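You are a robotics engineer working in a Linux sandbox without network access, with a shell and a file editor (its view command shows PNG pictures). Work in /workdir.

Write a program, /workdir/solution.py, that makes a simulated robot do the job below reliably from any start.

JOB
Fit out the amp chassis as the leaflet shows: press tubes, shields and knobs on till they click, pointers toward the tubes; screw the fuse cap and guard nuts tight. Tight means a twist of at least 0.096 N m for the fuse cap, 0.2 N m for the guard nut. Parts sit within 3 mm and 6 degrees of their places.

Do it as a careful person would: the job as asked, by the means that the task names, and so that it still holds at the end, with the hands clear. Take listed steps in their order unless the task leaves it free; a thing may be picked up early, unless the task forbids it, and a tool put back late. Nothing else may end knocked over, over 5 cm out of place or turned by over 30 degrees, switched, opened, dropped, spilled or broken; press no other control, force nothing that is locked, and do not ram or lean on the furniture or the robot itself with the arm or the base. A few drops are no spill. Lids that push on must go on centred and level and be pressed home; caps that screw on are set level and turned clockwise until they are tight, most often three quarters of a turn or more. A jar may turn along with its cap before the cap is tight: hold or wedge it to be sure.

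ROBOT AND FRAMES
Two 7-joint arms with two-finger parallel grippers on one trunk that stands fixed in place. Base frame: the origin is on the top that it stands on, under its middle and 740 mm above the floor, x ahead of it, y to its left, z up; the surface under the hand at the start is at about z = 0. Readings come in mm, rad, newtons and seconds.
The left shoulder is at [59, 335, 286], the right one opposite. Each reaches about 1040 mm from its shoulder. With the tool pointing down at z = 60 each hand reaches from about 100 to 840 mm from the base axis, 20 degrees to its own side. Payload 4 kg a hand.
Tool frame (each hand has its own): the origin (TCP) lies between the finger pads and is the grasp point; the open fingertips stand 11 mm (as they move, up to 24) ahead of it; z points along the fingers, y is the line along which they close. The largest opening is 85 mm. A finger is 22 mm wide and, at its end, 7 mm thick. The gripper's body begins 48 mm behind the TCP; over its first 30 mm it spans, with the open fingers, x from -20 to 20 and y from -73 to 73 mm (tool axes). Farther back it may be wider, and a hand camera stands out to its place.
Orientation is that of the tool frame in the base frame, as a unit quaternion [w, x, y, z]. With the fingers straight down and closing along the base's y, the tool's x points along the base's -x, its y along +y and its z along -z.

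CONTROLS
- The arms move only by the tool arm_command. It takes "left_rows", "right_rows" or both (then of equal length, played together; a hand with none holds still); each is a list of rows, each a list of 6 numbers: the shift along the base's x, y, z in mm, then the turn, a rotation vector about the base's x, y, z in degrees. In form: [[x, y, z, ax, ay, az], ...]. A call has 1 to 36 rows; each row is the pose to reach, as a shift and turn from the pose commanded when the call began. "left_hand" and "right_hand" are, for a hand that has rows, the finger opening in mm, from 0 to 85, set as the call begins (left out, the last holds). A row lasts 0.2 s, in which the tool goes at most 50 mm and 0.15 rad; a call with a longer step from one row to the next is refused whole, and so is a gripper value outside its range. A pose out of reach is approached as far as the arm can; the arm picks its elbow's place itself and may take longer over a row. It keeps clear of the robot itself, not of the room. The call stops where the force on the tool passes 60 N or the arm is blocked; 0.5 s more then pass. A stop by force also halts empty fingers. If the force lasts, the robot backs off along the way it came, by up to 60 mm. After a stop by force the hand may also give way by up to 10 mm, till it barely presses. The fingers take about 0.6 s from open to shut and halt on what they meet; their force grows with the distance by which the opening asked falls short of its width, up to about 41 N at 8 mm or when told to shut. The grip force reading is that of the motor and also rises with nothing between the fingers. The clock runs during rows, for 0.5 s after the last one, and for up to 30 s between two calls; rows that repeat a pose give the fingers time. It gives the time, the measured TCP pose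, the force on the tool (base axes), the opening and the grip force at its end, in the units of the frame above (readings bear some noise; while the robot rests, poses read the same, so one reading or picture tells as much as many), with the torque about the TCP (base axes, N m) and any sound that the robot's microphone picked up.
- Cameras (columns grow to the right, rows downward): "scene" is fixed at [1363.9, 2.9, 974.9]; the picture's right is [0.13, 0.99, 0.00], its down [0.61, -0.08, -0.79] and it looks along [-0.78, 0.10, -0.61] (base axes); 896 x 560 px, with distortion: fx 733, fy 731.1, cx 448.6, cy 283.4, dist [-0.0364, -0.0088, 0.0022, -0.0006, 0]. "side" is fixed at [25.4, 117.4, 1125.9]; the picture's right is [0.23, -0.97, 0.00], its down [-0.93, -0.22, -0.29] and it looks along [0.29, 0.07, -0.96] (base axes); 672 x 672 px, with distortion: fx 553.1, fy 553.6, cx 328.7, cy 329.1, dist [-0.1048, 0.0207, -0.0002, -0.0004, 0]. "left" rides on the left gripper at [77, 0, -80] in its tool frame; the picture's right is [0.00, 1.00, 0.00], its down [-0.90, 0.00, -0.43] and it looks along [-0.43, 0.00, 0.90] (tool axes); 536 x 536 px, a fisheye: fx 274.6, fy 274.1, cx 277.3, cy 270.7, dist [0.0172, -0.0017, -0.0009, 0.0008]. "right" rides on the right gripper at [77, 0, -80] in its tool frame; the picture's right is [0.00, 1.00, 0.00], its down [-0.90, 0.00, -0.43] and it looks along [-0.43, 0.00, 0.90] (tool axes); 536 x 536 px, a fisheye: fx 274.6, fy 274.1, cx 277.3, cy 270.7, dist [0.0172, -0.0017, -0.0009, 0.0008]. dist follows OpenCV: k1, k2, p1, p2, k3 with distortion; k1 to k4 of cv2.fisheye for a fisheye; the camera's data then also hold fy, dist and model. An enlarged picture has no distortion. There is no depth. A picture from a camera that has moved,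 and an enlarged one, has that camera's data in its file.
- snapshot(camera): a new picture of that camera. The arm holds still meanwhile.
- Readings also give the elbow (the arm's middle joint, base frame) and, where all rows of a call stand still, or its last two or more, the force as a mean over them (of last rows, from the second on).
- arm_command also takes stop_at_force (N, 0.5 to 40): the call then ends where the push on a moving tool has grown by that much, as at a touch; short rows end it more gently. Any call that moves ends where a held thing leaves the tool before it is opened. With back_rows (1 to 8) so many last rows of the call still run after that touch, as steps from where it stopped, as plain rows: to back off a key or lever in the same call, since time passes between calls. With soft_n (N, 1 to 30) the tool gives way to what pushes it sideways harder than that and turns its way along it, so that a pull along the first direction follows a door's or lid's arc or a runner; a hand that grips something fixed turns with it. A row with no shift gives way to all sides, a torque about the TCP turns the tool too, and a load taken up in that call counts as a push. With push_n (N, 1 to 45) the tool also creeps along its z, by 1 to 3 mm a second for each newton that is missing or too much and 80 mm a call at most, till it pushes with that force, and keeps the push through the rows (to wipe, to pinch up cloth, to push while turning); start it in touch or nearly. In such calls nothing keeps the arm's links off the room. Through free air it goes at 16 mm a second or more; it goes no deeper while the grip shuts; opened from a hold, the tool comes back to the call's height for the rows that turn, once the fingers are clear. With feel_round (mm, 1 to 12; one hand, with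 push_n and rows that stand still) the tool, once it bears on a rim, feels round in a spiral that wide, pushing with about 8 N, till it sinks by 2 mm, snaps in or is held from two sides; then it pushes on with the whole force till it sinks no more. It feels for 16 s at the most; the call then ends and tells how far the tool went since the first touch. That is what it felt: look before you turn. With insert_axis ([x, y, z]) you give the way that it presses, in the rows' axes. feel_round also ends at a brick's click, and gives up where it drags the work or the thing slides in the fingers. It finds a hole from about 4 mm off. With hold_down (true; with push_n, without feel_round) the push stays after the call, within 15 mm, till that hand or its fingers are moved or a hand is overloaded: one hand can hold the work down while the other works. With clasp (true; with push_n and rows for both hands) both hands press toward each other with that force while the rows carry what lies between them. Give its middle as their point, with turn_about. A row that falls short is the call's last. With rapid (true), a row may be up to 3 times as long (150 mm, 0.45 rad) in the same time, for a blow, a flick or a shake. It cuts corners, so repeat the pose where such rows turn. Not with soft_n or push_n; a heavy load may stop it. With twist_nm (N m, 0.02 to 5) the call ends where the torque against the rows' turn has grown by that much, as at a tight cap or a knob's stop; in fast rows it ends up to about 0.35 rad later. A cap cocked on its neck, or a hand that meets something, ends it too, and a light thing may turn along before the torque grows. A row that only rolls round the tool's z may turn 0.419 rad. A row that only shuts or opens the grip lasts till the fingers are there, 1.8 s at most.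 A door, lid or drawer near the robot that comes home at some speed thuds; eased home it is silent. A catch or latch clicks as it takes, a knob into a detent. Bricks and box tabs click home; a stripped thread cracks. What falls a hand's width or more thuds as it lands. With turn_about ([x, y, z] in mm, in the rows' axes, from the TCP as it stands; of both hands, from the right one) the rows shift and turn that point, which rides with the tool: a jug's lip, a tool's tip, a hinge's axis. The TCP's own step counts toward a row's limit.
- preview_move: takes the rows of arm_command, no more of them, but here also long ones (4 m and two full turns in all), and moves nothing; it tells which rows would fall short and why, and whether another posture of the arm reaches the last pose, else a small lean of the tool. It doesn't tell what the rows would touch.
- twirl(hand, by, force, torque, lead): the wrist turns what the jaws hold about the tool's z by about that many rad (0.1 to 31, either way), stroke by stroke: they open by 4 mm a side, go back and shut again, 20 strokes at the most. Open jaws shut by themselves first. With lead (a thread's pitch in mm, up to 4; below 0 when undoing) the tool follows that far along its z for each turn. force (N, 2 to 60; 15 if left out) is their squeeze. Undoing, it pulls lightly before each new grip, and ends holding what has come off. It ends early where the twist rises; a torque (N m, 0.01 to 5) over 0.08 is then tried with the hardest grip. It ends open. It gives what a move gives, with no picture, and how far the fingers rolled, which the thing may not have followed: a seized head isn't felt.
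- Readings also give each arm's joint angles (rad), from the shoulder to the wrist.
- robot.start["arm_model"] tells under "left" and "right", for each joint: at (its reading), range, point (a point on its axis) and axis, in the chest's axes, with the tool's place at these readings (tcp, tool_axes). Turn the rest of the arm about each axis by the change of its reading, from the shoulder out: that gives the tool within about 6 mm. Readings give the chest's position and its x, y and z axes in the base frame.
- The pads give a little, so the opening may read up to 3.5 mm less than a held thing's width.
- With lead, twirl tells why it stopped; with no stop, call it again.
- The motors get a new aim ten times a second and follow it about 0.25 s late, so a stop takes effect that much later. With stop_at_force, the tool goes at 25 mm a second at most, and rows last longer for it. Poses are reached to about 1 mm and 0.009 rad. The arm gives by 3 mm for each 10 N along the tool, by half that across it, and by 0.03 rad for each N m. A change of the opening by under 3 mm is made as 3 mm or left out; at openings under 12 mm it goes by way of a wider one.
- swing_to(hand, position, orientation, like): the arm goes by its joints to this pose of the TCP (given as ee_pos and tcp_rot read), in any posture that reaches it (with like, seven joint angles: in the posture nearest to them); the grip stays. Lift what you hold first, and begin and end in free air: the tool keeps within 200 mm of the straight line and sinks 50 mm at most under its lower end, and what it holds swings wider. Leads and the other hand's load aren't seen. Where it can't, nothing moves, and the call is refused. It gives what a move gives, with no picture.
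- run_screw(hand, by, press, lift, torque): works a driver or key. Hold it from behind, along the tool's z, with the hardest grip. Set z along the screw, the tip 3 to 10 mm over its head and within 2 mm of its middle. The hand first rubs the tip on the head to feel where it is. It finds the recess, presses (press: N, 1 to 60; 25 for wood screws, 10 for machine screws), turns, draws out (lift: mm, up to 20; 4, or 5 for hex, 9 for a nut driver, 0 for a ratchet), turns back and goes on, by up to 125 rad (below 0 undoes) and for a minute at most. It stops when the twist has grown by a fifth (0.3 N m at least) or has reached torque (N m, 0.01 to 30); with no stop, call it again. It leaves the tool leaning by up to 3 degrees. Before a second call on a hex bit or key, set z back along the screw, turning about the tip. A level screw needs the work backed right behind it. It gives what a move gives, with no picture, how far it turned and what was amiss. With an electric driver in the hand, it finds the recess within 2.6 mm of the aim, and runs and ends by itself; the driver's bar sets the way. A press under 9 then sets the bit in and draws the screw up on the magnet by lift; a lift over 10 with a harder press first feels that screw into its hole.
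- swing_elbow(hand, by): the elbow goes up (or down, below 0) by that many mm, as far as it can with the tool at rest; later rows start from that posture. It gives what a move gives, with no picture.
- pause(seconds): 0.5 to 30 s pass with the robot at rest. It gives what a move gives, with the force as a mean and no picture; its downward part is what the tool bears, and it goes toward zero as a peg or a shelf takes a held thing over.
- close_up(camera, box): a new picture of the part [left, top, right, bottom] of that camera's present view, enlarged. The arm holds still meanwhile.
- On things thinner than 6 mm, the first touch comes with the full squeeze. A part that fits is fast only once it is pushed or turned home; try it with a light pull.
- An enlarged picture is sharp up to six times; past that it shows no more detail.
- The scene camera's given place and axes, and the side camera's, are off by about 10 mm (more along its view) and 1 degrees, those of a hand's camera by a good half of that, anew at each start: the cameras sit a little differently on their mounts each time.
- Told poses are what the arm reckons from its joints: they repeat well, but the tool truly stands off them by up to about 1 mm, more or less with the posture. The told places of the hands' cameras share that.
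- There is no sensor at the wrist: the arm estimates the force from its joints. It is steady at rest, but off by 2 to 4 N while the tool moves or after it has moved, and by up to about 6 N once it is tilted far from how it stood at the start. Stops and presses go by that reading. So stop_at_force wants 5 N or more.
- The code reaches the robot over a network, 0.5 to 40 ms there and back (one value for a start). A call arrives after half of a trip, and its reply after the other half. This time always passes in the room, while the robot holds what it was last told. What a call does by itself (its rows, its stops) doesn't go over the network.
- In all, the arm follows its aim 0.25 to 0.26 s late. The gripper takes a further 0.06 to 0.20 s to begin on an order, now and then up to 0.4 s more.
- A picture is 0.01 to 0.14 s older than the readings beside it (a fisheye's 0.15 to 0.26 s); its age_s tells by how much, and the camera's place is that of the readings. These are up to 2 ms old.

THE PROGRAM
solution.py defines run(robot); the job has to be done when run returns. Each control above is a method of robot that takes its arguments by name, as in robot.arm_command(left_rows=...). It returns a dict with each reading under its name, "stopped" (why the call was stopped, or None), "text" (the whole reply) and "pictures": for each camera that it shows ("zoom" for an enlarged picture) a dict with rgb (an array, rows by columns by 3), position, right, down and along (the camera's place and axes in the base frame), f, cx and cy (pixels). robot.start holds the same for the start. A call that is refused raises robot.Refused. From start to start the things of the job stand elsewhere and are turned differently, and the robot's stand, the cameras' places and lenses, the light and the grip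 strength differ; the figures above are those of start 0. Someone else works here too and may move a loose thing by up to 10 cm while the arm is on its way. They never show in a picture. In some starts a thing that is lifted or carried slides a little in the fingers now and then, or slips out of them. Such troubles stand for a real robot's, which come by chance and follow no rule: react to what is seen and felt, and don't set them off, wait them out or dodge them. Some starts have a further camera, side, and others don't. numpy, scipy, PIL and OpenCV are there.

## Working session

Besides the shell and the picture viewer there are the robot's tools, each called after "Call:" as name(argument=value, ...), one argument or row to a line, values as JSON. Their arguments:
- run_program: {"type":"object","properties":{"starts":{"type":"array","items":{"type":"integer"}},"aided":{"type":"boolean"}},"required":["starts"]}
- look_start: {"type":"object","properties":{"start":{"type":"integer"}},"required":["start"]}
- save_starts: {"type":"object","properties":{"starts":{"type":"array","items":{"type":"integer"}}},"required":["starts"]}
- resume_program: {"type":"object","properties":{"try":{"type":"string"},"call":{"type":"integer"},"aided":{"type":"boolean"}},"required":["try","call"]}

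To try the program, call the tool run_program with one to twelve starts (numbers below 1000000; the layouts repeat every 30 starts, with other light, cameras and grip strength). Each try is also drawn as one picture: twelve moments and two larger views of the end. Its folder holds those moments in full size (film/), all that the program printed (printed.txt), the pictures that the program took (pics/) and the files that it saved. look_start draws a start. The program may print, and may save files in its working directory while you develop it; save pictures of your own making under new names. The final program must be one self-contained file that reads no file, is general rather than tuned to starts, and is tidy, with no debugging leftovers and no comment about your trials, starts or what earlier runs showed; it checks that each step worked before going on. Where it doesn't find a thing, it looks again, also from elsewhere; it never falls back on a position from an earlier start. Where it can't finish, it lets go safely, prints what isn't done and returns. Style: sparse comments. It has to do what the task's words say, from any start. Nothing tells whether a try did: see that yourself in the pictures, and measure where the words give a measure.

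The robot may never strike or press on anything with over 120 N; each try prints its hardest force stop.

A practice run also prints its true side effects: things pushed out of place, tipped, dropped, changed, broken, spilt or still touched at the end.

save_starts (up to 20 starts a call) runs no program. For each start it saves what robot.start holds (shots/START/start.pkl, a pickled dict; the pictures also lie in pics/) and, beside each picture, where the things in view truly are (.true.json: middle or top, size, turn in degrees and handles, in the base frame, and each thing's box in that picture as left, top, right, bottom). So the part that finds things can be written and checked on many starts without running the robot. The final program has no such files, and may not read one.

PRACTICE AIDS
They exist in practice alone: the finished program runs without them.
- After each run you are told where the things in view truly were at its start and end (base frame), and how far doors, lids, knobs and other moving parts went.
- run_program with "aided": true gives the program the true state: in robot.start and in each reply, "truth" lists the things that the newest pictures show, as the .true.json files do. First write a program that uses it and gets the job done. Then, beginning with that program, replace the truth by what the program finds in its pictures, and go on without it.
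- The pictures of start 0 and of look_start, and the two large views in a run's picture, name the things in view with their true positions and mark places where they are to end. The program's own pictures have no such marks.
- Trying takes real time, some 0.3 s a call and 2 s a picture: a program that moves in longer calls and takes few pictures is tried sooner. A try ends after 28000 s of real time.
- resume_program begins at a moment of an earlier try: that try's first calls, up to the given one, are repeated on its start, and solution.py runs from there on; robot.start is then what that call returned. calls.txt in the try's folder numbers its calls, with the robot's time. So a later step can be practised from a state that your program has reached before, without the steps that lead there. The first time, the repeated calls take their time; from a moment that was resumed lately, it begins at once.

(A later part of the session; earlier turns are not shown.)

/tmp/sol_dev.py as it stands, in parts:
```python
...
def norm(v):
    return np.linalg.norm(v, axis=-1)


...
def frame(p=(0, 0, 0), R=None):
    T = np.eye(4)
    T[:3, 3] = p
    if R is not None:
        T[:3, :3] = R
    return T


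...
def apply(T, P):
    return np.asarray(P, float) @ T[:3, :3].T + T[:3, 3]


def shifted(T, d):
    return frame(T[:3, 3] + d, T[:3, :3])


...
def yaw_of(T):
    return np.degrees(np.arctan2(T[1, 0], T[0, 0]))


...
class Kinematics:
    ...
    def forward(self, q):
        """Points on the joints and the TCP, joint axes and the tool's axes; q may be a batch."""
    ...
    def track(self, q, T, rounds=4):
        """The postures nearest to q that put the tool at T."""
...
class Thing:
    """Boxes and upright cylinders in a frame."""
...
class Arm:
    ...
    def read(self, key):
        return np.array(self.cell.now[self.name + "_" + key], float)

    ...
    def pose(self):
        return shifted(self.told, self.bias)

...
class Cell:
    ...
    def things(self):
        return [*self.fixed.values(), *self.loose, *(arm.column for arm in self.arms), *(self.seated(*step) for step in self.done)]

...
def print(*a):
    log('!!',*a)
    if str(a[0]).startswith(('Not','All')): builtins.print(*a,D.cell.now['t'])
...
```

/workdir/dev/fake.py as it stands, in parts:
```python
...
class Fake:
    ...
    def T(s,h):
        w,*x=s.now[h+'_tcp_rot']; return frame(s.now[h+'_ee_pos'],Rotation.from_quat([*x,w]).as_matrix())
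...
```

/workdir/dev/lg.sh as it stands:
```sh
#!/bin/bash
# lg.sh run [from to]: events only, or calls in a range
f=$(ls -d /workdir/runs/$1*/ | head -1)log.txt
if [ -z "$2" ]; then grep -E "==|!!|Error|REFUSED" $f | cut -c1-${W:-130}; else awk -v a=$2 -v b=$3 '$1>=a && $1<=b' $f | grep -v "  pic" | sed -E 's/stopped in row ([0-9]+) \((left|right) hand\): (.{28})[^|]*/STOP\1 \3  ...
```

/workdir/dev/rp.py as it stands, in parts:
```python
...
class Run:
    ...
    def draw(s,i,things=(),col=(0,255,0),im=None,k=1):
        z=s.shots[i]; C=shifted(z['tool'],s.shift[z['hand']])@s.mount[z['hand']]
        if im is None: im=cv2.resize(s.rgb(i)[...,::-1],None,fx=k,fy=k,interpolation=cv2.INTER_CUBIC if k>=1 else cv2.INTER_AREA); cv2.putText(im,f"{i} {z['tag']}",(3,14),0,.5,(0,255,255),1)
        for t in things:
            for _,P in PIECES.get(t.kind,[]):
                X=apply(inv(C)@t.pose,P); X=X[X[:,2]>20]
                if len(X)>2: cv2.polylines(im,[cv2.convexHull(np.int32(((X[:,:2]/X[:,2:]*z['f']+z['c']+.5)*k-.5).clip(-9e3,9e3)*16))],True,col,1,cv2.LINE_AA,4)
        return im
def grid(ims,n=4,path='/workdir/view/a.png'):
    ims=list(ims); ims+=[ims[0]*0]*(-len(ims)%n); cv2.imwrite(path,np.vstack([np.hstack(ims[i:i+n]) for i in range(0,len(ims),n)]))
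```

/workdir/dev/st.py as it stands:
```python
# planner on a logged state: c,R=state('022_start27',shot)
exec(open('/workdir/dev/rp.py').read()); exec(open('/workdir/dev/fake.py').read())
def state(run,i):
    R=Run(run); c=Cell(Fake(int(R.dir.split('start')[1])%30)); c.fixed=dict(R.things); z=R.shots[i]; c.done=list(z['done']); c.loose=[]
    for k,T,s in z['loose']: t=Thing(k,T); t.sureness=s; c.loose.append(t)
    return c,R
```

```bash
cd /workdir; cat solution.py; cat runs/026_start606/printed.txt | head -20; cd dev; cat > /tmp/a.py <<'E'
exec(open('/workdir/dev/st.py').read())
np.set_printoptions(precision=2,suppress=True,linewidth=200)
c,R=state('025_start606',225)
arm=c.arms[1]; c.now['right_width']=0
qa=R.shots[225]['arms'][1][2]
qb=vec(0.69,0.28,0.90,2.17,2.83,-0.82,1.57); P,_,Rr=arm.kin.forward(qb); T=frame(vec(357.6,-370.2,99.5),Rr)
qb2=arm.kin.track(qb,T,10)[0]; print(qa,qb2)
Q=np.linspace(qa,qb2,25); print(arm.kin.forward(Q)[0][:,7].round(0).tolist()); print(arm.gap(Q,[c.chassis]))
P,_,Rs=arm.kin.forward(Q); print((P[:,7]+Rs@vec(80,0,-97)).round(0).tolist())
E
python3 /tmp/a.py
```

```text
def run(robot):
    s=robot.start
    print(s['t'],s['right_joint angles'],s['right_ee_pos'],s['right_tcp_rot'],s['text'][:600])
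    r=robot.snapshot(camera='scene')
    print([(t['centre'],t['yaw']) for t in r['truth'] if t['name']=='amp chassis'])
2535.0 [0.693, 0.284, 0.902, 2.171, 2.829, -0.82, 1.567] [370.0, -340.3, 162.1] [0.0, -0.548, 0.837, 0.003] t: 2535.0
left_ee_pos: [130.8, 686.8, 402.4]
left_tcp_rot: [0.001, -0.706, 0.708, -0.002]
left_force: [-2.3, -1.0, -0.5]
left_ft_torque: [0.48, -0.34, 0.06]
left_width: 21.8
left_gripper_force: 0.1
left_joint angles: [-2.19, 0.241, -1.058, 1.401, 0.208, 1.62, 2.73]
left_elbow: [-1.9, 403.0, 696.1]
right_ee_pos: [370.0, -340.3, 162.1]
right_tcp_rot: [0.0, -0.548, 0.837, 0.003]
right_force: [0.1, 4.2, 1.8]
right_ft_torque: [-0.99, 0.02, -0.38]
right_width: 0.0
right_gripper_force: 40.7
right_joint angles: [0.693, 0.284, 0.902, 2.171, 2.829, -0.82, 1.567]
right_elbow: [160.0, -258.0, 688.1]
chest
[([325.0, -80.0, 66.0], -90.0)]
[ 0.15  0.22 -0.05  2.36  0.49  0.48  1.68] [ 0.45  0.42  0.78  2.29  2.61 -0.61  1.89]
[[362.0, -335.0, 130.0], [381.0, -343.0, 132.0], [400.0, -350.0, 135.0], [416.0, -355.0, 138.0], [432.0, -358.0, 140.0], [446.0, -359.0, 143.0], [459.0, -360.0, 145.0], [470.0, -359.0, 146.0], [479.0, -357.0, 147.0], [486.0, -354.0, 148.0], [491.0, -351.0, 147.0], [494.0, -347.0, 146.0], [495.0, -343.0, 143.0], [494.0, -340.0, 140.0], [491.0, -337.0, 137.0], [486.0, -334.0, 132.0], [478.0, -333.0, 128.0], [469.0, -332.0, 123.0], [458.0, -333.0, 118.0], [445.0, -335.0, 113.0], [430.0, -339.0, 108.0], [414.0, -344.0, 104.0], [396.0, -351.0, 102.0], [377.0, -360.0, 100.0], [358.0, -370.0, 100.0]]
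[25. 25. 25. 25. 25. 25. 25. 25. 25. 25. 25. 25. 25. 25. 25. 25. 25. 25. 25. 25. 25. 25. 25. 25. 25.]
[[295.0, -260.0, 205.0], [305.0, -271.0, 202.0], [316.0, -282.0, 200.0], [326.0, -292.0, 198.0], [335.0, -301.0, 197.0], [344.0, -310.0, 196.0], [351.0, -318.0, 195.0], [358.0, -325.0, 194.0], [365.0, -332.0, 193.0], [370.0, -338.0, 192.0], [374.0, -344.0, 192.0], [377.0, -349.0, 191.0], [379.0, -355.0, 190.0], [380.0, -360.0, 189.0], [380.0, -366.0, 188.0], [379.0, -371.0, 187.0], [376.0, -377.0, 186.0], [373.0, -384.0, 186.0], [369.0, -391.0, 185.0], [364.0, -398.0, 185.0], [357.0, -406.0, 186.0], [350.0, -415.0, 187.0], [343.0, -424.0, 189.0], [335.0, -434.0, 192.0], [326.0, -444.0, 196.0]]
```

Call:
resume_program(
  try="025_start606",
  call=1087,
  aided=true,
)

```text
start 606: the program ran to its end; ended at 2542 s after 1 calls; force stops 0; side effects: amp knob0 on the floor; picture: runs/027_start606/film.png
truly, at the start (base frame, mm): amp chassis middle [325.0, -80.0, 66.0], turned -90.0 degrees; tube guard middle [365.0, -482.0, 66.0], turned 0.0 degrees; fuse middle [395.0, -355.0, 24.0], turned -90.0 degrees; rectifier tube middle [460.0, 191.0, 17.0], turned -16.0 degrees; power tube middle [461.0, 251.0, 20.0], turned -48.0 degrees; power tube middle [478.0, 310.0, 16.0], turned 90.0 degrees; guard nut middle [491.0, -330.0, 15.0], turned -59.0 degrees; guard nut middle [505.0, -426.0, 15.0], turned 13.0 degrees; preamp tube middle [333.0, 378.0, 10.0], turned 86.0 degrees; preamp tube middle [323.0, 143.0, 10.0], turned -83.0 degrees; preamp tube middle [494.0, 370.0, 10.0], turned -76.0 degrees; tube shield middle [227.0, 348.0, 24.0], turned -96.0 degrees; tube shield middle [75.0, 205.0, 16.0], turned -159.0 degrees; tube shield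 middle [190.0, 206.0, 16.0], turned 62.0 degrees; fuse cap middle [398.0, -391.0, 20.0], turned -3.0 degrees; pointer knob middle [180.0, -356.0, 11.0], turned 96.0 degrees
truly, at the end (base frame, mm): amp chassis middle [325.0, -80.0, 66.0], turned -90.0 degrees; tube guard middle [384.0, -18.0, 112.0], turned 90.0 degrees; rectifier tube middle [383.0, -70.0, 107.0], turned -87.0 degrees; power tube middle [383.0, 34.0, 102.0], turned 30.0 degrees; power tube middle [383.0, -18.0, 102.0], turned -23.0 degrees; guard nut middle [383.0, 104.0, 63.0], turned -34.0 degrees; guard nut middle [383.0, -140.0, 63.0], turned 36.0 degrees; preamp tube middle [309.0, -35.0, 85.0], turned 176.0 degrees; tube shield middle [309.0, -35.0, 86.0], turned 172.0 degrees; tube shield middle [309.0, 85.0, 86.0], turned 59.0 degrees; tube shield middle [309.0, 25.0, 86.0], turned 177.0 degrees; fuse cap middle [253.0, -240.0, 80.0], turned -3.0 degrees; pointer knob middle [250.0, -95.0, 69.0], turned -90.0 degrees; pointer knob middle [250.0, -160.0, 70.0], turned -90.0 degrees; amp leaflet middle [603.0, -69.0, 133.0], turned -93.0 degrees; tube board middle [330.0, 264.0, 12.0], turned -90.0 degrees
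2542.3 [2.171, 0.194, 1.628, 2.173, 2.623, -0.939, 1.422] [250.6, -66.6, 224.0] [-0.08, 0.737, -0.665, -0.09] t: 2542.3
left_ee_pos: [130.9, 686.8, 402.5]
left_tcp_rot: [0.001, -0.706, 0.708, -0.002]
left_force: [-2.3, -1.1, -0.4]
left_ft_torque: [0.49, -0.33, 0.07]
left_width: 21.8
left_gripper_force: 0.1
left_joint angles: [-2.19, 0.241, -1.056, 1.401, 0.208, 1.62, 2.73]
left_elbow: [-1.9, 402.0, 696.1]
right_ee_pos: [250.6, -66.6, 224.0]
right_tcp_rot: [-0.08, 0.737, -0.665, -0.09]
right_force: [1.2, 2.6, 2.4]
right_ft_torque: [-0.84, 0.27, -0.17]
right_width: 0.0
right_gripper_force: 40.7
right_joint angles: [2.171, 0.194, 1.628, 2.173, 2.623, -0.939, 1.422]
right_elbow: [21.0, -251.0, 697.1]
ches
[([325.0, -80.0, 66.0], -90.0)]
```

```bash
cd /workdir; W=170 dev/lg.sh 025_start602 | tail -75 | awk '!/check/' | head -60; W=170 dev/lg.sh 025_start618 | tail -70 | awk '!/check/'
```

```text
776 1914 == closer shield [182.8 317.3  15.9] -> [181.2 296.3  15.9] t90.0 err[-0.8  0.3 -0.1] dt-0.0 s0.60
776 1914 == relocate shield
776 1914 == pick left slant180 w62 open68 tilt53 cost24.2 hold [ 4.  31.3 14.5]
784 1931 !! the fingers missed the shield
784 1931 == install shield (-16, 165)
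806 1990 == closer shield [181.2 296.3  15.9] -> [181.3 296.4  15.9] t90.0 err[-0.7  0.4 -0.1] dt0.0 s0.58
806 1990 == relocate shield
806 1990 == pick left slant180 w62 open68 tilt53 cost28.5 hold [ 4.  31.3 14.5]
813 2011 !! the fingers missed the shield
813 2011 == install shield (-16, 165)
835 2071 == closer shield [181.3 296.4  15.9] -> [181.4 296.7  15.9] t90.0 err[-0.6  0.7 -0.1] dt0.0 s0.56
835 2071 == relocate shield
835 2071 == pick left slant180 w62 open68 tilt53 cost32.5 hold [ 4.  31.3 14.5]
845 2096 !! the fingers missed the shield
845 2096 == install shield (-16, 165)
865 2134 == closer shield [181.4 296.7  15.9] -> [181.3 296.7  15.9] t90.0 err[-0.7  0.7 -0.1] dt0.0 s0.58
865 2134 == push shield None
865 2134 == relocate shield
865 2134 == pick left slant180 w62 open68 tilt53 cost38.2 hold [ 4.  31.3 14.5]
873 2163 !! the fingers missed the shield
873 2163 == install shield (-16, 165)
895 2219 == closer shield [181.3 296.7  15.9] -> [181.3 296.7  15.9] t90.0 err[-0.7  0.7 -0.1] dt0.0 s0.60
895 2219 == relocate shield
895 2219 == pick left slant180 w62 open68 tilt53 cost42.5 hold [ 4.  31.3 14.5]
902 2243 !! the fingers missed the shield
902 2243 == install shield (-16, 165)
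924 2299 == closer shield [181.3 296.7  15.9] -> [181.1 296.8  15.9] t90.0 err[-0.9  0.8 -0.1] dt0.0 s0.57
924 2299 == relocate shield
924 2299 == pick left slant180 w62 open68 tilt53 cost47.1 hold [ 4.  31.3 14.5]
931 2322 !! the fingers missed the shield
931 2322 == install shield (-16, 165)
953 2378 == closer shield [181.1 296.8  15.9] -> [181.1 296.7  15.9] t90.0 err[-0.9  0.7 -0.1] dt0.0 s0.59
953 2378 == relocate shield
953 2378 == pick left slant180 w62 open68 tilt53 cost53.1 hold [ 4.  31.3 14.5]
960 2402 !! the fingers missed the shield
960 2402 == install shield (-16, 165)
982 2458 == closer shield [181.1 296.7  15.9] -> [181.5 296.6  15.9] t90.0 err[-0.5  0.6 -0.1] dt0.0 s0.57
982 2458 == push shield None
982 2458 == relocate shield
982 2458 == pick left slant180 w62 open68 tilt53 cost56.2 hold [ 4.  31.3 14.5]
989 2486 !! the fingers missed the shield
989 2486 == install shield (-16, 165)
1011 2542 == closer shield [181.5 296.6  15.9] -> [181.1 296.6  15.9] t90.0 err[-0.9  0.6 -0.1] dt0.0 s0.57
1011 2542 == relocate shield
1011 2542 == pick left slant180 w62 open68 tilt53 cost62.2 hold [ 4.  31.3 14.5]
1018 2566 !! the fingers missed the shield
1018 2566 == install shield (-16, 165)
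1040 2622 == closer shield [181.1 296.6  15.9] -> [181.4 297.   15.9] t90.0 err[-0.6  1.  -0.1] dt0.0 s0.58
1040 2622 == relocate shield
1040 2622 == relocated False
1040 2622 == push shield None
1040 2622 == relocate shield
1040 2622 == relocated False
1052 2653 == closer shield [181.4 297.   15.9] -> [181.6 296.3  15.9] t90.0 err[-0.4  0.3 -0.1] dt0.0 s0.58
1052 2653 == push shield None
1052 2653 !! there is no way to take the next part
1056 2670 !! Not done: shield, fuse, fuse cap, knob, knob, knob
917 2271 == pick left slant0 w11 open25 tilt0 cost3.4 hold [ 0.  0. 39.]
946 2336 == release lean1 tilt1
961 2370 == install knob (-78, -15)
969 2392 == closer knob [ 301.5 -180.5   18.6] -> [ 302.6 -183.6   18.6] t0.0 s0.53
969 2392 == pick right slant0 w11 open25 tilt0 cost2.9 hold [ 0.  0. 39.]
990 2430 == release lean0 tilt1
993 2433 == top knob
1016 2478 == install knob (-78, 50)
1028 2510 == closer knob [ 260.6 -156.9   11.6] -> None
1037 2528 == closer knob [ 259.4 -157.6   15.4] -> None
1046 2546 == closer knob [ 258.3 -159.2   17.5] -> None
1052 2559 == closer knob [ 258.5 -158.7   15.3] -> [ 258.1 -157.6   12.9] t90.0 err[ 0.1 -1.6 -0.1] dt-0.0 dyaw89.8 s0.35
1052 2559 == relocate knob
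1052 2559 == pick left slant98 w32 open46 tilt8 cost14.7 hold [ 6.5 -1.8 16.2]
1065 2596 !! the fingers missed the knob
1065 2596 == install knob (-78, 50)
1089 2654 == closer knob [ 260.8 -157.    11.6] -> [ 261.6 -156.2   10.4] t90.0 err[ 3.6 -0.2 -2.6] dt0.0 dyaw-81.1 s0.24
1089 2654 == relocate knob
1089 2654 == pick left slant106 w32 open46 tilt16 cost20.0 hold [-5.3 -2.  14.7]
1099 2688 !! the fingers missed the knob
1099 2688 == install knob (-78, 50)
1130 2760 == closer knob [ 259.  -157.3   11.6] -> [ 261.6 -156.    10.5] t90.0 err[ 3.6 -0.  -2.5] dt0.0 dyaw-82.4 s0.25
1130 2760 == relocate knob
1130 2760 == pick left slant98 w32 open38 tilt8 cost26.6 hold [ 6.2  2.  14. ]
1144 2798 !! the fingers missed the knob
1144 2798 == install knob (-78, 50)
1172 2867 == closer knob [ 259.  -157.    11.6] -> [ 262.1 -156.5   10.5] t90.0 err[ 4.1 -0.5 -2.5] dt0.0 dyaw-81.6 s0.26
1172 2867 == push knob ('left', array([ 225.5, -166.6,   36.8]), array([21.,  0., -0.]), np.False_)
1182 2898 !! the knob had to be moved
1182 2898 == install knob (-78, 50)
1216 2982 == closer knob [ 281.  -157.8   11.6] -> [ 273.7 -157.6   13. ] t90.0 err[-0.3 -1.6  0. ] dt0.0 dyaw-88.3 s0.35
1216 2982 == relocate knob
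1216 2982 == pick right slant98 w31 open45 tilt8 cost15.0 hold [ 6.5 -1.6 16.2]
1226 3004 !! the fingers missed the knob
1226 3004 == install knob (-78, 50)
1258 3097 == closer knob [ 276.4 -157.7   11.6] -> [ 273.9 -157.1   13.1] t90.0 err[-0.1 -1.1  0.1] dt-0.0 dyaw-88.9 s0.39
1258 3097 == relocate knob
1258 3097 == pick right slant98 w31 open45 tilt8 cost20.0 hold [ 6.5 -1.5 16.2]
1266 3115 !! the fingers missed the knob
1266 3115 == install knob (-78, 50)
1298 3210 == closer knob [ 276.5 -157.3   11.6] -> [ 273.9 -157.4   13.1] t90.0 err[-0.1 -1.4  0.1] dt-0.0 dyaw-89.1 s0.39
1298 3210 == relocate knob
1298 3210 == pick right slant98 w31 open45 tilt8 cost24.7 hold [ 6.5 -1.6 16.2]
1306 3228 !! the fingers missed the knob
1306 3228 == install knob (-78, 50)
1338 3323 == closer knob [ 276.5 -157.6   11.6] -> [ 273.7 -157.2   13.2] t90.0 err[-0.3 -1.2  0.2] dt-0.0 dyaw-88.5 s0.37
1338 3323 == push knob ('left', array([ 243.8, -166.8,   43.7]), array([33. , -1.4,  0. ]), np.False_)
1350 3363 !! the knob had to be moved
1350 3363 == install knob (-78, 50)
1381 3443 == closer knob [ 308.6 -159.4   11.6] -> [ 268.3 -157.9   10. ] t90.0 err[-0.7 -1.9 -0. ] dt0.0 dyaw88.6 s0.33
1381 3443 == relocate knob
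1381 3443 == relocated False
1381 3443 == push knob ('left', array([ 298.5, -165.7,   34.1]), array([-108. ,   -0.2,    0. ]), np.False_)
1397 3503 !! Not done: knob
```

```bash
cd /workdir/dev
cat > /tmp/a.py <<'E'
exec(open('/workdir/dev/st.py').read())
R=Run('025_start618')
L=[i for i,z in enumerate(R.shots) if 1046<=z['call']<=1066 or 1200<=z['call']<=1226]
print([(i,R.shots[i]['tag'],R.shots[i]['call']) for i in L])
def crop(i,p,things,h=70):
    z=R.shots[i]; C=shifted(z['tool'],R.shift[z['hand']])@R.mount[z['hand']]; X=apply(inv(C),p); u,v=(X[:2]/X[2]*z['f']+z['c']).astype(int); r=int(35*z['f']/X[2])
    out=[]
    for th in ((),things):
        im=R.draw(i,th,k=3); im=cv2.copyMakeBorder(im,900,900,900,900,0)[900+3*(v-r):900+3*(v+r),900+3*(u-r):900+3*(u+r)]; out.append(cv2.resize(im,(300,300),interpolation=cv2.INTER_AREA))
    return np.vstack(out)
pk=[i for i in L if R.shots[i]['tag']=='pick']
ims=[]
for k in pk:
    z=R.shots[k]; t=[Thing(kk,T) for kk,T,s in z['loose'] if kk=='knob']; t=min(t,key=lambda t:norm(t.middle-z['target'])); print(t.pose.round(2),[x for x in z['truth'] if 'knob' in x['name']])
    ims+=[crop(i,t.middle,[t]) for i in range(k-3,k+1)]
grid(ims,4)
E
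python3 /tmp/a.py; W=220 ./lg.sh 025_start618 1052 1066
```

```text
[(198, 'inspect', 1046), (199, 'inspect', 1048), (200, 'inspect', 1050), (201, 'inspect', 1052), (202, 'pick', 1061), (238, 'inspect', 1204), (239, 'inspect', 1207), (240, 'inspect', 1211), (241, 'inspect', 1214), (242, 'inspect', 1216), (243, 'pick', 1222)]
[[  -0.9    0.4   -0.2  263.1]
 [  -0.2    0.1    1.  -167.2]
 [   0.4    0.9    0.    11.6]
 [   0.     0.     0.     1. ]] [{'name': 'pointer knob', 'centre': [258.0, -156.0, 13.0], 'size': [23.0, 32.0, 21.0], 'yaw': -167.0, 'tilt': 90, 'foot_top_z': [-5.0, 30.0]}]
[[  -0.9    0.5    0.   275.9]
 [   0.    -0.     1.  -168.2]
 [   0.5    0.9   -0.    11.6]
 [   0.     0.     0.     1. ]] [{'name': 'pointer knob', 'centre': [274.0, -156.0, 13.0], 'size': [23.0, 32.0, 21.0], 'yaw': 176.0, 'tilt': 90, 'foot_top_z': [-5.0, 31.0]}]
1052 2559 == closer knob [ 258.5 -158.7 15.3] -> [ 258.1 -157.6 12.9] t90.0 err[ 0.1 -1.6 -0.1] dt-0.0 dyaw89.8 s0.35
1052 2559 == relocate knob
1052 2559 == pick left slant98 w32 open46 tilt8 cost14.7 hold [ 6.5 -1.8 16.2]
1053 2566 swing r pick make_way [ 395.3 -432.4 236.7] d [-0.1 -0.1 -0.2] F [-1.4 3.3 1.5] Mz0.15 w0.0 
1054 2570 swing r pick make_way [ 131.5 -687.4 402.8] d [-0.5 0.1 -0.1] F [-1.7 2.6 0. ] Mz0.01 w0.0 
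1055 2571 l pick grip [131.1 688.1 403.2] d [-0.2 0.5 0.5] F [ 0.1 0.6 -0.6] Mz0.03 w46.1 
1056 2576 swing l relocate pick [681.3 397.3 419.8] d [ 0.4 -0.5 0.5] F [ 1.7 -0.1 1.1] Mz0.11 w46.1 
1057 2578 swing l relocate pick [663.8 -50.8 468. ] d [-0.4 -0.6 0. ] F [ 2.5 -0.1 -0.1] Mz0.01 w46.1 
1058 2580 swing l relocate pick [ 301.9 -391.2 529.4] d [ 0.5 -0.3 0.2] F [ 2.1 -0.7 -1.9] Mz-0.23 w46.1 
1059 2586 swing l relocate pick [ 519.8 -219.9 215.9] d [0.2 0.4 0.7] F [ 1.3 -0.2 -2. ] Mz0.02 w46.1 
1060 2589 swing l relocate pick [ 258.5 -171.4 87.6] d [-0.9 0.2 -0.3] F [ 0.2 0.9 -0.5] Mz0.13 w46.1 
1062 2590 l relocate pick [ 259.8 -168.9 73.2] d [0.5 0.7 0.1] F [ 0.6 1.4 -0.8] Mz0.11 w46.1 
1063 2593 l relocate pick [ 259.6 -165.2 43.3] d [ 0.4 -1.9 14.8] F [0.1 1.3 1.4] Mz0.02 w46.1 STOP14 the force on the tool change 
1064 2594 l relocate pick [ 260. -165.5 43.2] d [ 0.8 -2.2 14.7] F [-0.1 0.6 1.4] Mz0.05 w46.1 STOP3 the force on the tool change 
1065 2596 l let_go let_go [ 258.7 -173.5 103. ] d [-1.4 0.5 0.4] F [-1.1 1. 0.3] Mz-0.13 w46.1 
1065 2596 !! the fingers missed the knob
1065 2596 == install knob (-78, 50)
1065 2596 == check [274.7 68.8]
1066 2597 swing l inspect look [ 259.5 -172.3 163. ] d [-0.6 0.3 0.7] F [1.9 0.9 0.1] Mz-0.01 w46.1 
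```

View /workdir/view/a.png

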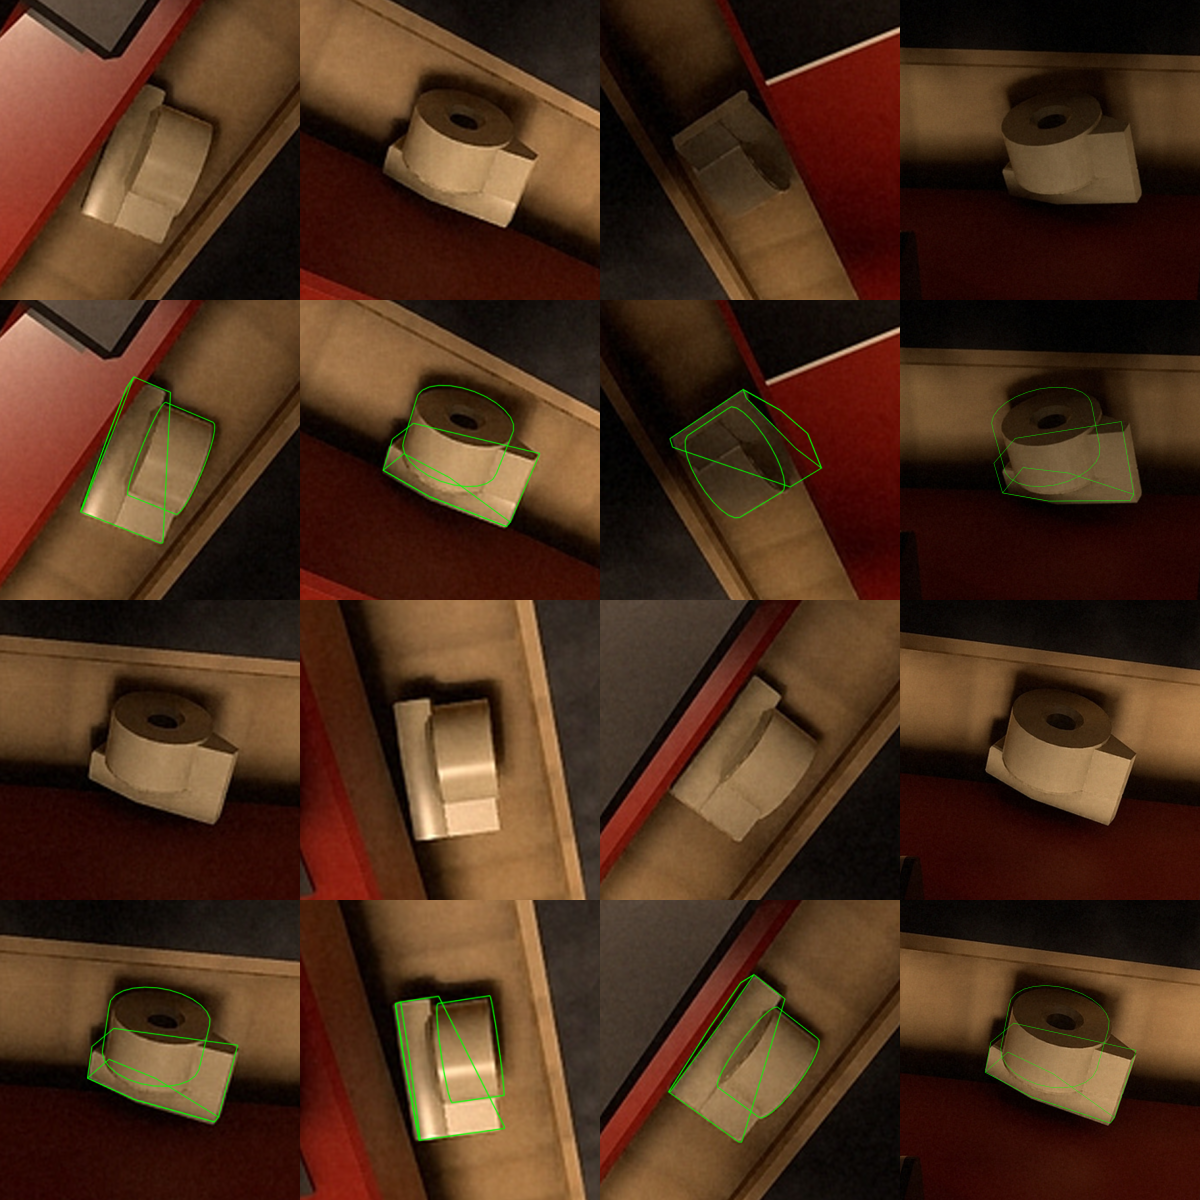

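```bash
cd /workdir/dev; for r in "1094 1099" "1139 1144" "1221 1226" "1261 1266" "1301 1306"; do W=260 ./lg.sh 025_start618 $r | grep -v swing | grep -v install | grep -v check; echo; done; W=200 ./lg.sh 024_start78 | grep -i -A8 "install knob" | grep -v check | head -30
```

```text
1096 2680 l relocate pick [ 265.1 -178.2 70.9] d [0.2 0.2 0.5] F [ 0.1 0.7 -0.3] Mz0.05 w46.1 
1097 2684 l relocate pick [ 263.2 -166.4 31.9] d [ 0.5 -0.2 4.8] F [1.6 1.6 1.8] Mz0.09 w46.1 STOP16 the force on the tool change 
1098 2686 l relocate pick [ 263. -167.6 32.2] d [ 0.3 -1.4 5.1] F [0.9 0.4 0.9] Mz0.06 w46.1 STOP2 the force on the tool change 
1099 2688 l let_go let_go [ 265.6 -183.9 90. ] d [-0.5 0. 0.2] F [0. 0.8 0.3] Mz-0.06 w46.1 
1099 2688 !! the fingers missed the knob

1141 2792 l relocate pick [ 263.7 -169.2 71.7] d [ 0.7 -0.2 0.8] F [ 0. 0.8 -0.2] Mz0.11 w38.1 
1142 2795 l relocate pick [ 263. -165.4 43.4] d [ 1. -2.5 17. ] F [-1.2 1.1 0.5] Mz0.07 w38.1 STOP13 the force on the tool change 
1143 2796 l relocate pick [ 263.2 -165.6 43.4] d [ 1.2 -2.7 17. ] F [-0.4 1. 0.7] Mz0.07 w38.1 STOP3 the force on the tool change 
1144 2798 l let_go let_go [ 264.3 -174.3 103.3] d [-0.3 -0.2 0.5] F [-1.3 0.7 0.2] Mz-0.06 w38.1 
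1144 2798 !! the fingers missed the knob

1223 2998 r relocate pick [ 276.6 -170.8 73.2] d [-0.1 -0.4 0.1] F [-2. 1.2 1. ] Mz-0.05 w45.1 
1224 3001 r relocate pick [ 276.7 -165.6 41.9] d [ 1. -1.4 13.4] F [-1.4 2.2 3.2] Mz0.06 w45.1 STOP13 the force on the tool change 
1225 3002 r relocate pick [ 277.1 -165.9 41.8] d [ 1.4 -1.7 13.3] F [-2. 2.1 2.1] Mz0.00 w45.1 STOP3 the force on the tool change 
1226 3004 r let_go let_go [ 277.5 -174.8 101.3] d [-0.9 -0.3 0.1] F [-2.4 2. 0.2] Mz-0.14 w45.1 
1226 3004 !! the fingers missed the knob

1263 3109 r relocate pick [ 276.8 -169.9 73.2] d [0. 0. 0.1] F [-3.5 1.3 -0.7] Mz0.00 w45.1 
1264 3112 r relocate pick [ 275.8 -165. 42. ] d [-0.1 -1.3 13.4] F [-0.4 0.8 0.4] Mz-0.10 w45.1 STOP14 the force on the tool change 
1265 3113 r relocate pick [ 275.6 -165.7 42.1] d [-0.3 -2. 13.5] F [-1.2 0.8 1.6] Mz-0.14 w45.1 STOP3 the force on the tool change 
1266 3115 r let_go let_go [ 277.4 -174.4 101.6] d [ 0.8 -0.4 0.1] F [-3.1 0.1 -0.4] Mz-0.16 w45.1 
1266 3115 !! the fingers missed the knob

1303 3222 r relocate pick [ 276.4 -170.5 72.8] d [-0.3 -0.4 -0.3] F [-1.5 1.3 -0.2] Mz0.04 w45.1 
1304 3225 r relocate pick [ 276.7 -165.2 42.1] d [ 0.9 -1.3 13.5] F [-2.6 0.2 1. ] Mz-0.07 w45.1 STOP14 the force on the tool change 
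1305 3226 r relocate pick [ 277. -164.9 42.2] d [ 1.2 -1. 13.6] F [-1.5 1.5 1.5] Mz-0.10 w45.1 STOP2 the force on the tool change 
1306 3228 r let_go let_go [ 277.7 -173.9 101.3] d [-0.5 -0.7 -0.3] F [-2.9 1.1 -1.3] Mz-0.18 w45.1 
1306 3228 !! the fingers missed the knob

95 194 == install knob (-78, -80)
108 235 == closer knob [ 258.1 -160.1   16.9] -> [ 258.7 -157.3   13. ] t90.0 err[ 0.7 -1.3 -0. ] dt0.0 dyaw89.8 s0.27
108 235 == relocate knob
108 235 == pick left slant106.00000001296151 w31.38853518825971 open37.38853518825971 tilt16 cost15.9 hold [-8.7  1.7 16. ]
120 266 !! the fingers missed the knob
120 266 == install knob (-78, -80)
128 284 REFUSED swing_to swing_to was refused: it found no way there; nothing moved [1.3 0.4 0.  1.7 0.1 1.3 0.5]
143 318 == closer knob [ 261.3 -156.7   11.6] -> [ 259.7 -158.6   14.6] t90.0 err[-0.3 -2.6 -1.4] dt9.0 dyaw89.4 s0.23
143 318 == relocate knob
143 318 == pick right slant90 w23 open37 tilt0 cost10.1 hold [ 6.   0.  20.7]
152 340 !! the fingers missed the knob
152 340 == install knob (-78, -80)
177 387 == closer knob [ 259.7 -158.6   11.6] -> [ 260.4 -159.8   14.6] t90.0 err[ 0.4 -3.8 -1.4] dt9.0 dyaw88.1 s0.24
177 387 == relocate knob
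177 387 == pick left slant105.99999999460967 w22.99832349767496 open36.99832349767496 tilt16 cost13.7 hold [-8.3  0.  15. ]
190 432 == release lean45 tilt61
192 435 == relocated True
192 435 == install knob (-78, -80)
220 493 == closer knob [ 517.5 -253.4   13.9] -> [ 501.  -245.4   10.6] t0.0 err[-0.  -0.4 -0.4] dt0.0 dyaw0.6 s0.60
220 493 == pick right slant0 w11.2 open25.2 tilt0 cost3.0 hold [ 0.  0. 39.]
228 513 !! the fingers missed the knob
228 513 == install knob (-78, -80)
250 552 == closer knob [ 503.7 -246.6   10.6] -> None
261 571 == closer knob [ 511.5 -305.4   10.6] -> [ 508.8 -304.    10.6] t0.0 err[-0.2 -1.  -0.4] dt0.0 dyaw-0.7 s0.55
261 571 == push knob ('right', array([ 476.1, -296.3,   30.3]), array([21., -0., -0.]), np.False_)
268 591 !! the knob had to be moved
268 591 == install knob (-78, -80)
293 642 == closer knob [ 177.1 -233.2   18.6] -> [ 175.9 -230.9   18.6] t0.0 s0.58
293 642 == pick left slant0 w11.2 open25.2 tilt0 cost3.6 hold [ 0.  0. 39.]
309 691 !! DROPPED knob [ 346.4 -207.3   90.4]
```

```bash
cd /workdir/dev; cat > /tmp/a.py <<'E'
exec(open('/workdir/dev/st.py').read())
R=Run('025_start618')
z=R.shots[243]
print({k:(T[:3,3],round(yaw_of(T),1)) for k,T in R.fixed.items()}); print([(t['name'],t['centre'],t['size'],t['yaw']) for t in z['truth']][-6:]); print([(k,T[:3,3],s) for k,T,s in z['loose']]); print(z['arms'][1][0].round(2))
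L=[i for i,z in enumerate(R.shots) if 1180<=z['call']<=1240]
print([(i,R.shots[i]['tag']) for i in L])
grid([R.draw(i,[R.things['parts tray'],R.things['chassis']],k=.9) for i in (238,239,240,241,242,243)],3)
E
python3 /tmp/a.py
```

```text
{'table': (array([0., 0., 0.]), np.float64(0.0)), 'room': (array([0., 0., 0.]), np.float64(0.0)), 'trunk': (array([0., 0., 0.]), np.float64(0.0)), 'chassis': (array([274.7,  68.8,  -0. ]), np.float64(0.1)), 'tube tray': (array([280.1, 413.4,   0. ]), np.float64(-0.2)), 'parts tray': (array([ 314.6, -271.7,    0. ]), np.float64(-0.0)), 'cable tray': (array([344.7, 603.6,  -0. ]), np.float64(0.1)), 'bin': (array([ 389.9, -465.2,    0. ]), np.float64(-0.0)), 'leaflet': (array([473.7,  69.9,   4.7]), np.float64(-0.2))}
[('preamp tube', [259.0, 115.0, 85.0], [21.0, 21.0, 59.0], -127.0), ('tube shield', [259.0, 235.0, 86.0], [32.0, 32.0, 62.0], -135.0), ('tube shield', [259.0, 115.0, 86.0], [32.0, 32.0, 62.0], -131.0), ('tube shield', [259.0, 175.0, 86.0], [32.0, 32.0, 62.0], -112.0), ('fuse cap', [203.0, -90.0, 80.0], [24.0, 24.0, 23.0], -45.0), ('pointer knob', [274.0, -156.0, 13.0], [23.0, 32.0, 21.0], 176.0)]
[('knob', array([ 275.9, -168.2,   11.6]), np.float64(0.34905286954736936))]
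[[   0.1   -1.    -0.   277.1]
 [  -1.    -0.1    0.1 -172.9]
 [  -0.1    0.    -1.    87.8]
 [   0.     0.     0.     1. ]]
[(233, 'inspect'), (234, 'inspect'), (235, 'inspect'), (236, 'inspect'), (237, 'inspect'), (238, 'inspect'), (239, 'inspect'), (240, 'inspect'), (241, 'inspect'), (242, 'inspect'), (243, 'pick'), (244, 'inspect'), (245, 'inspect'), (246, 'inspect'), (247, 'inspect')]
```

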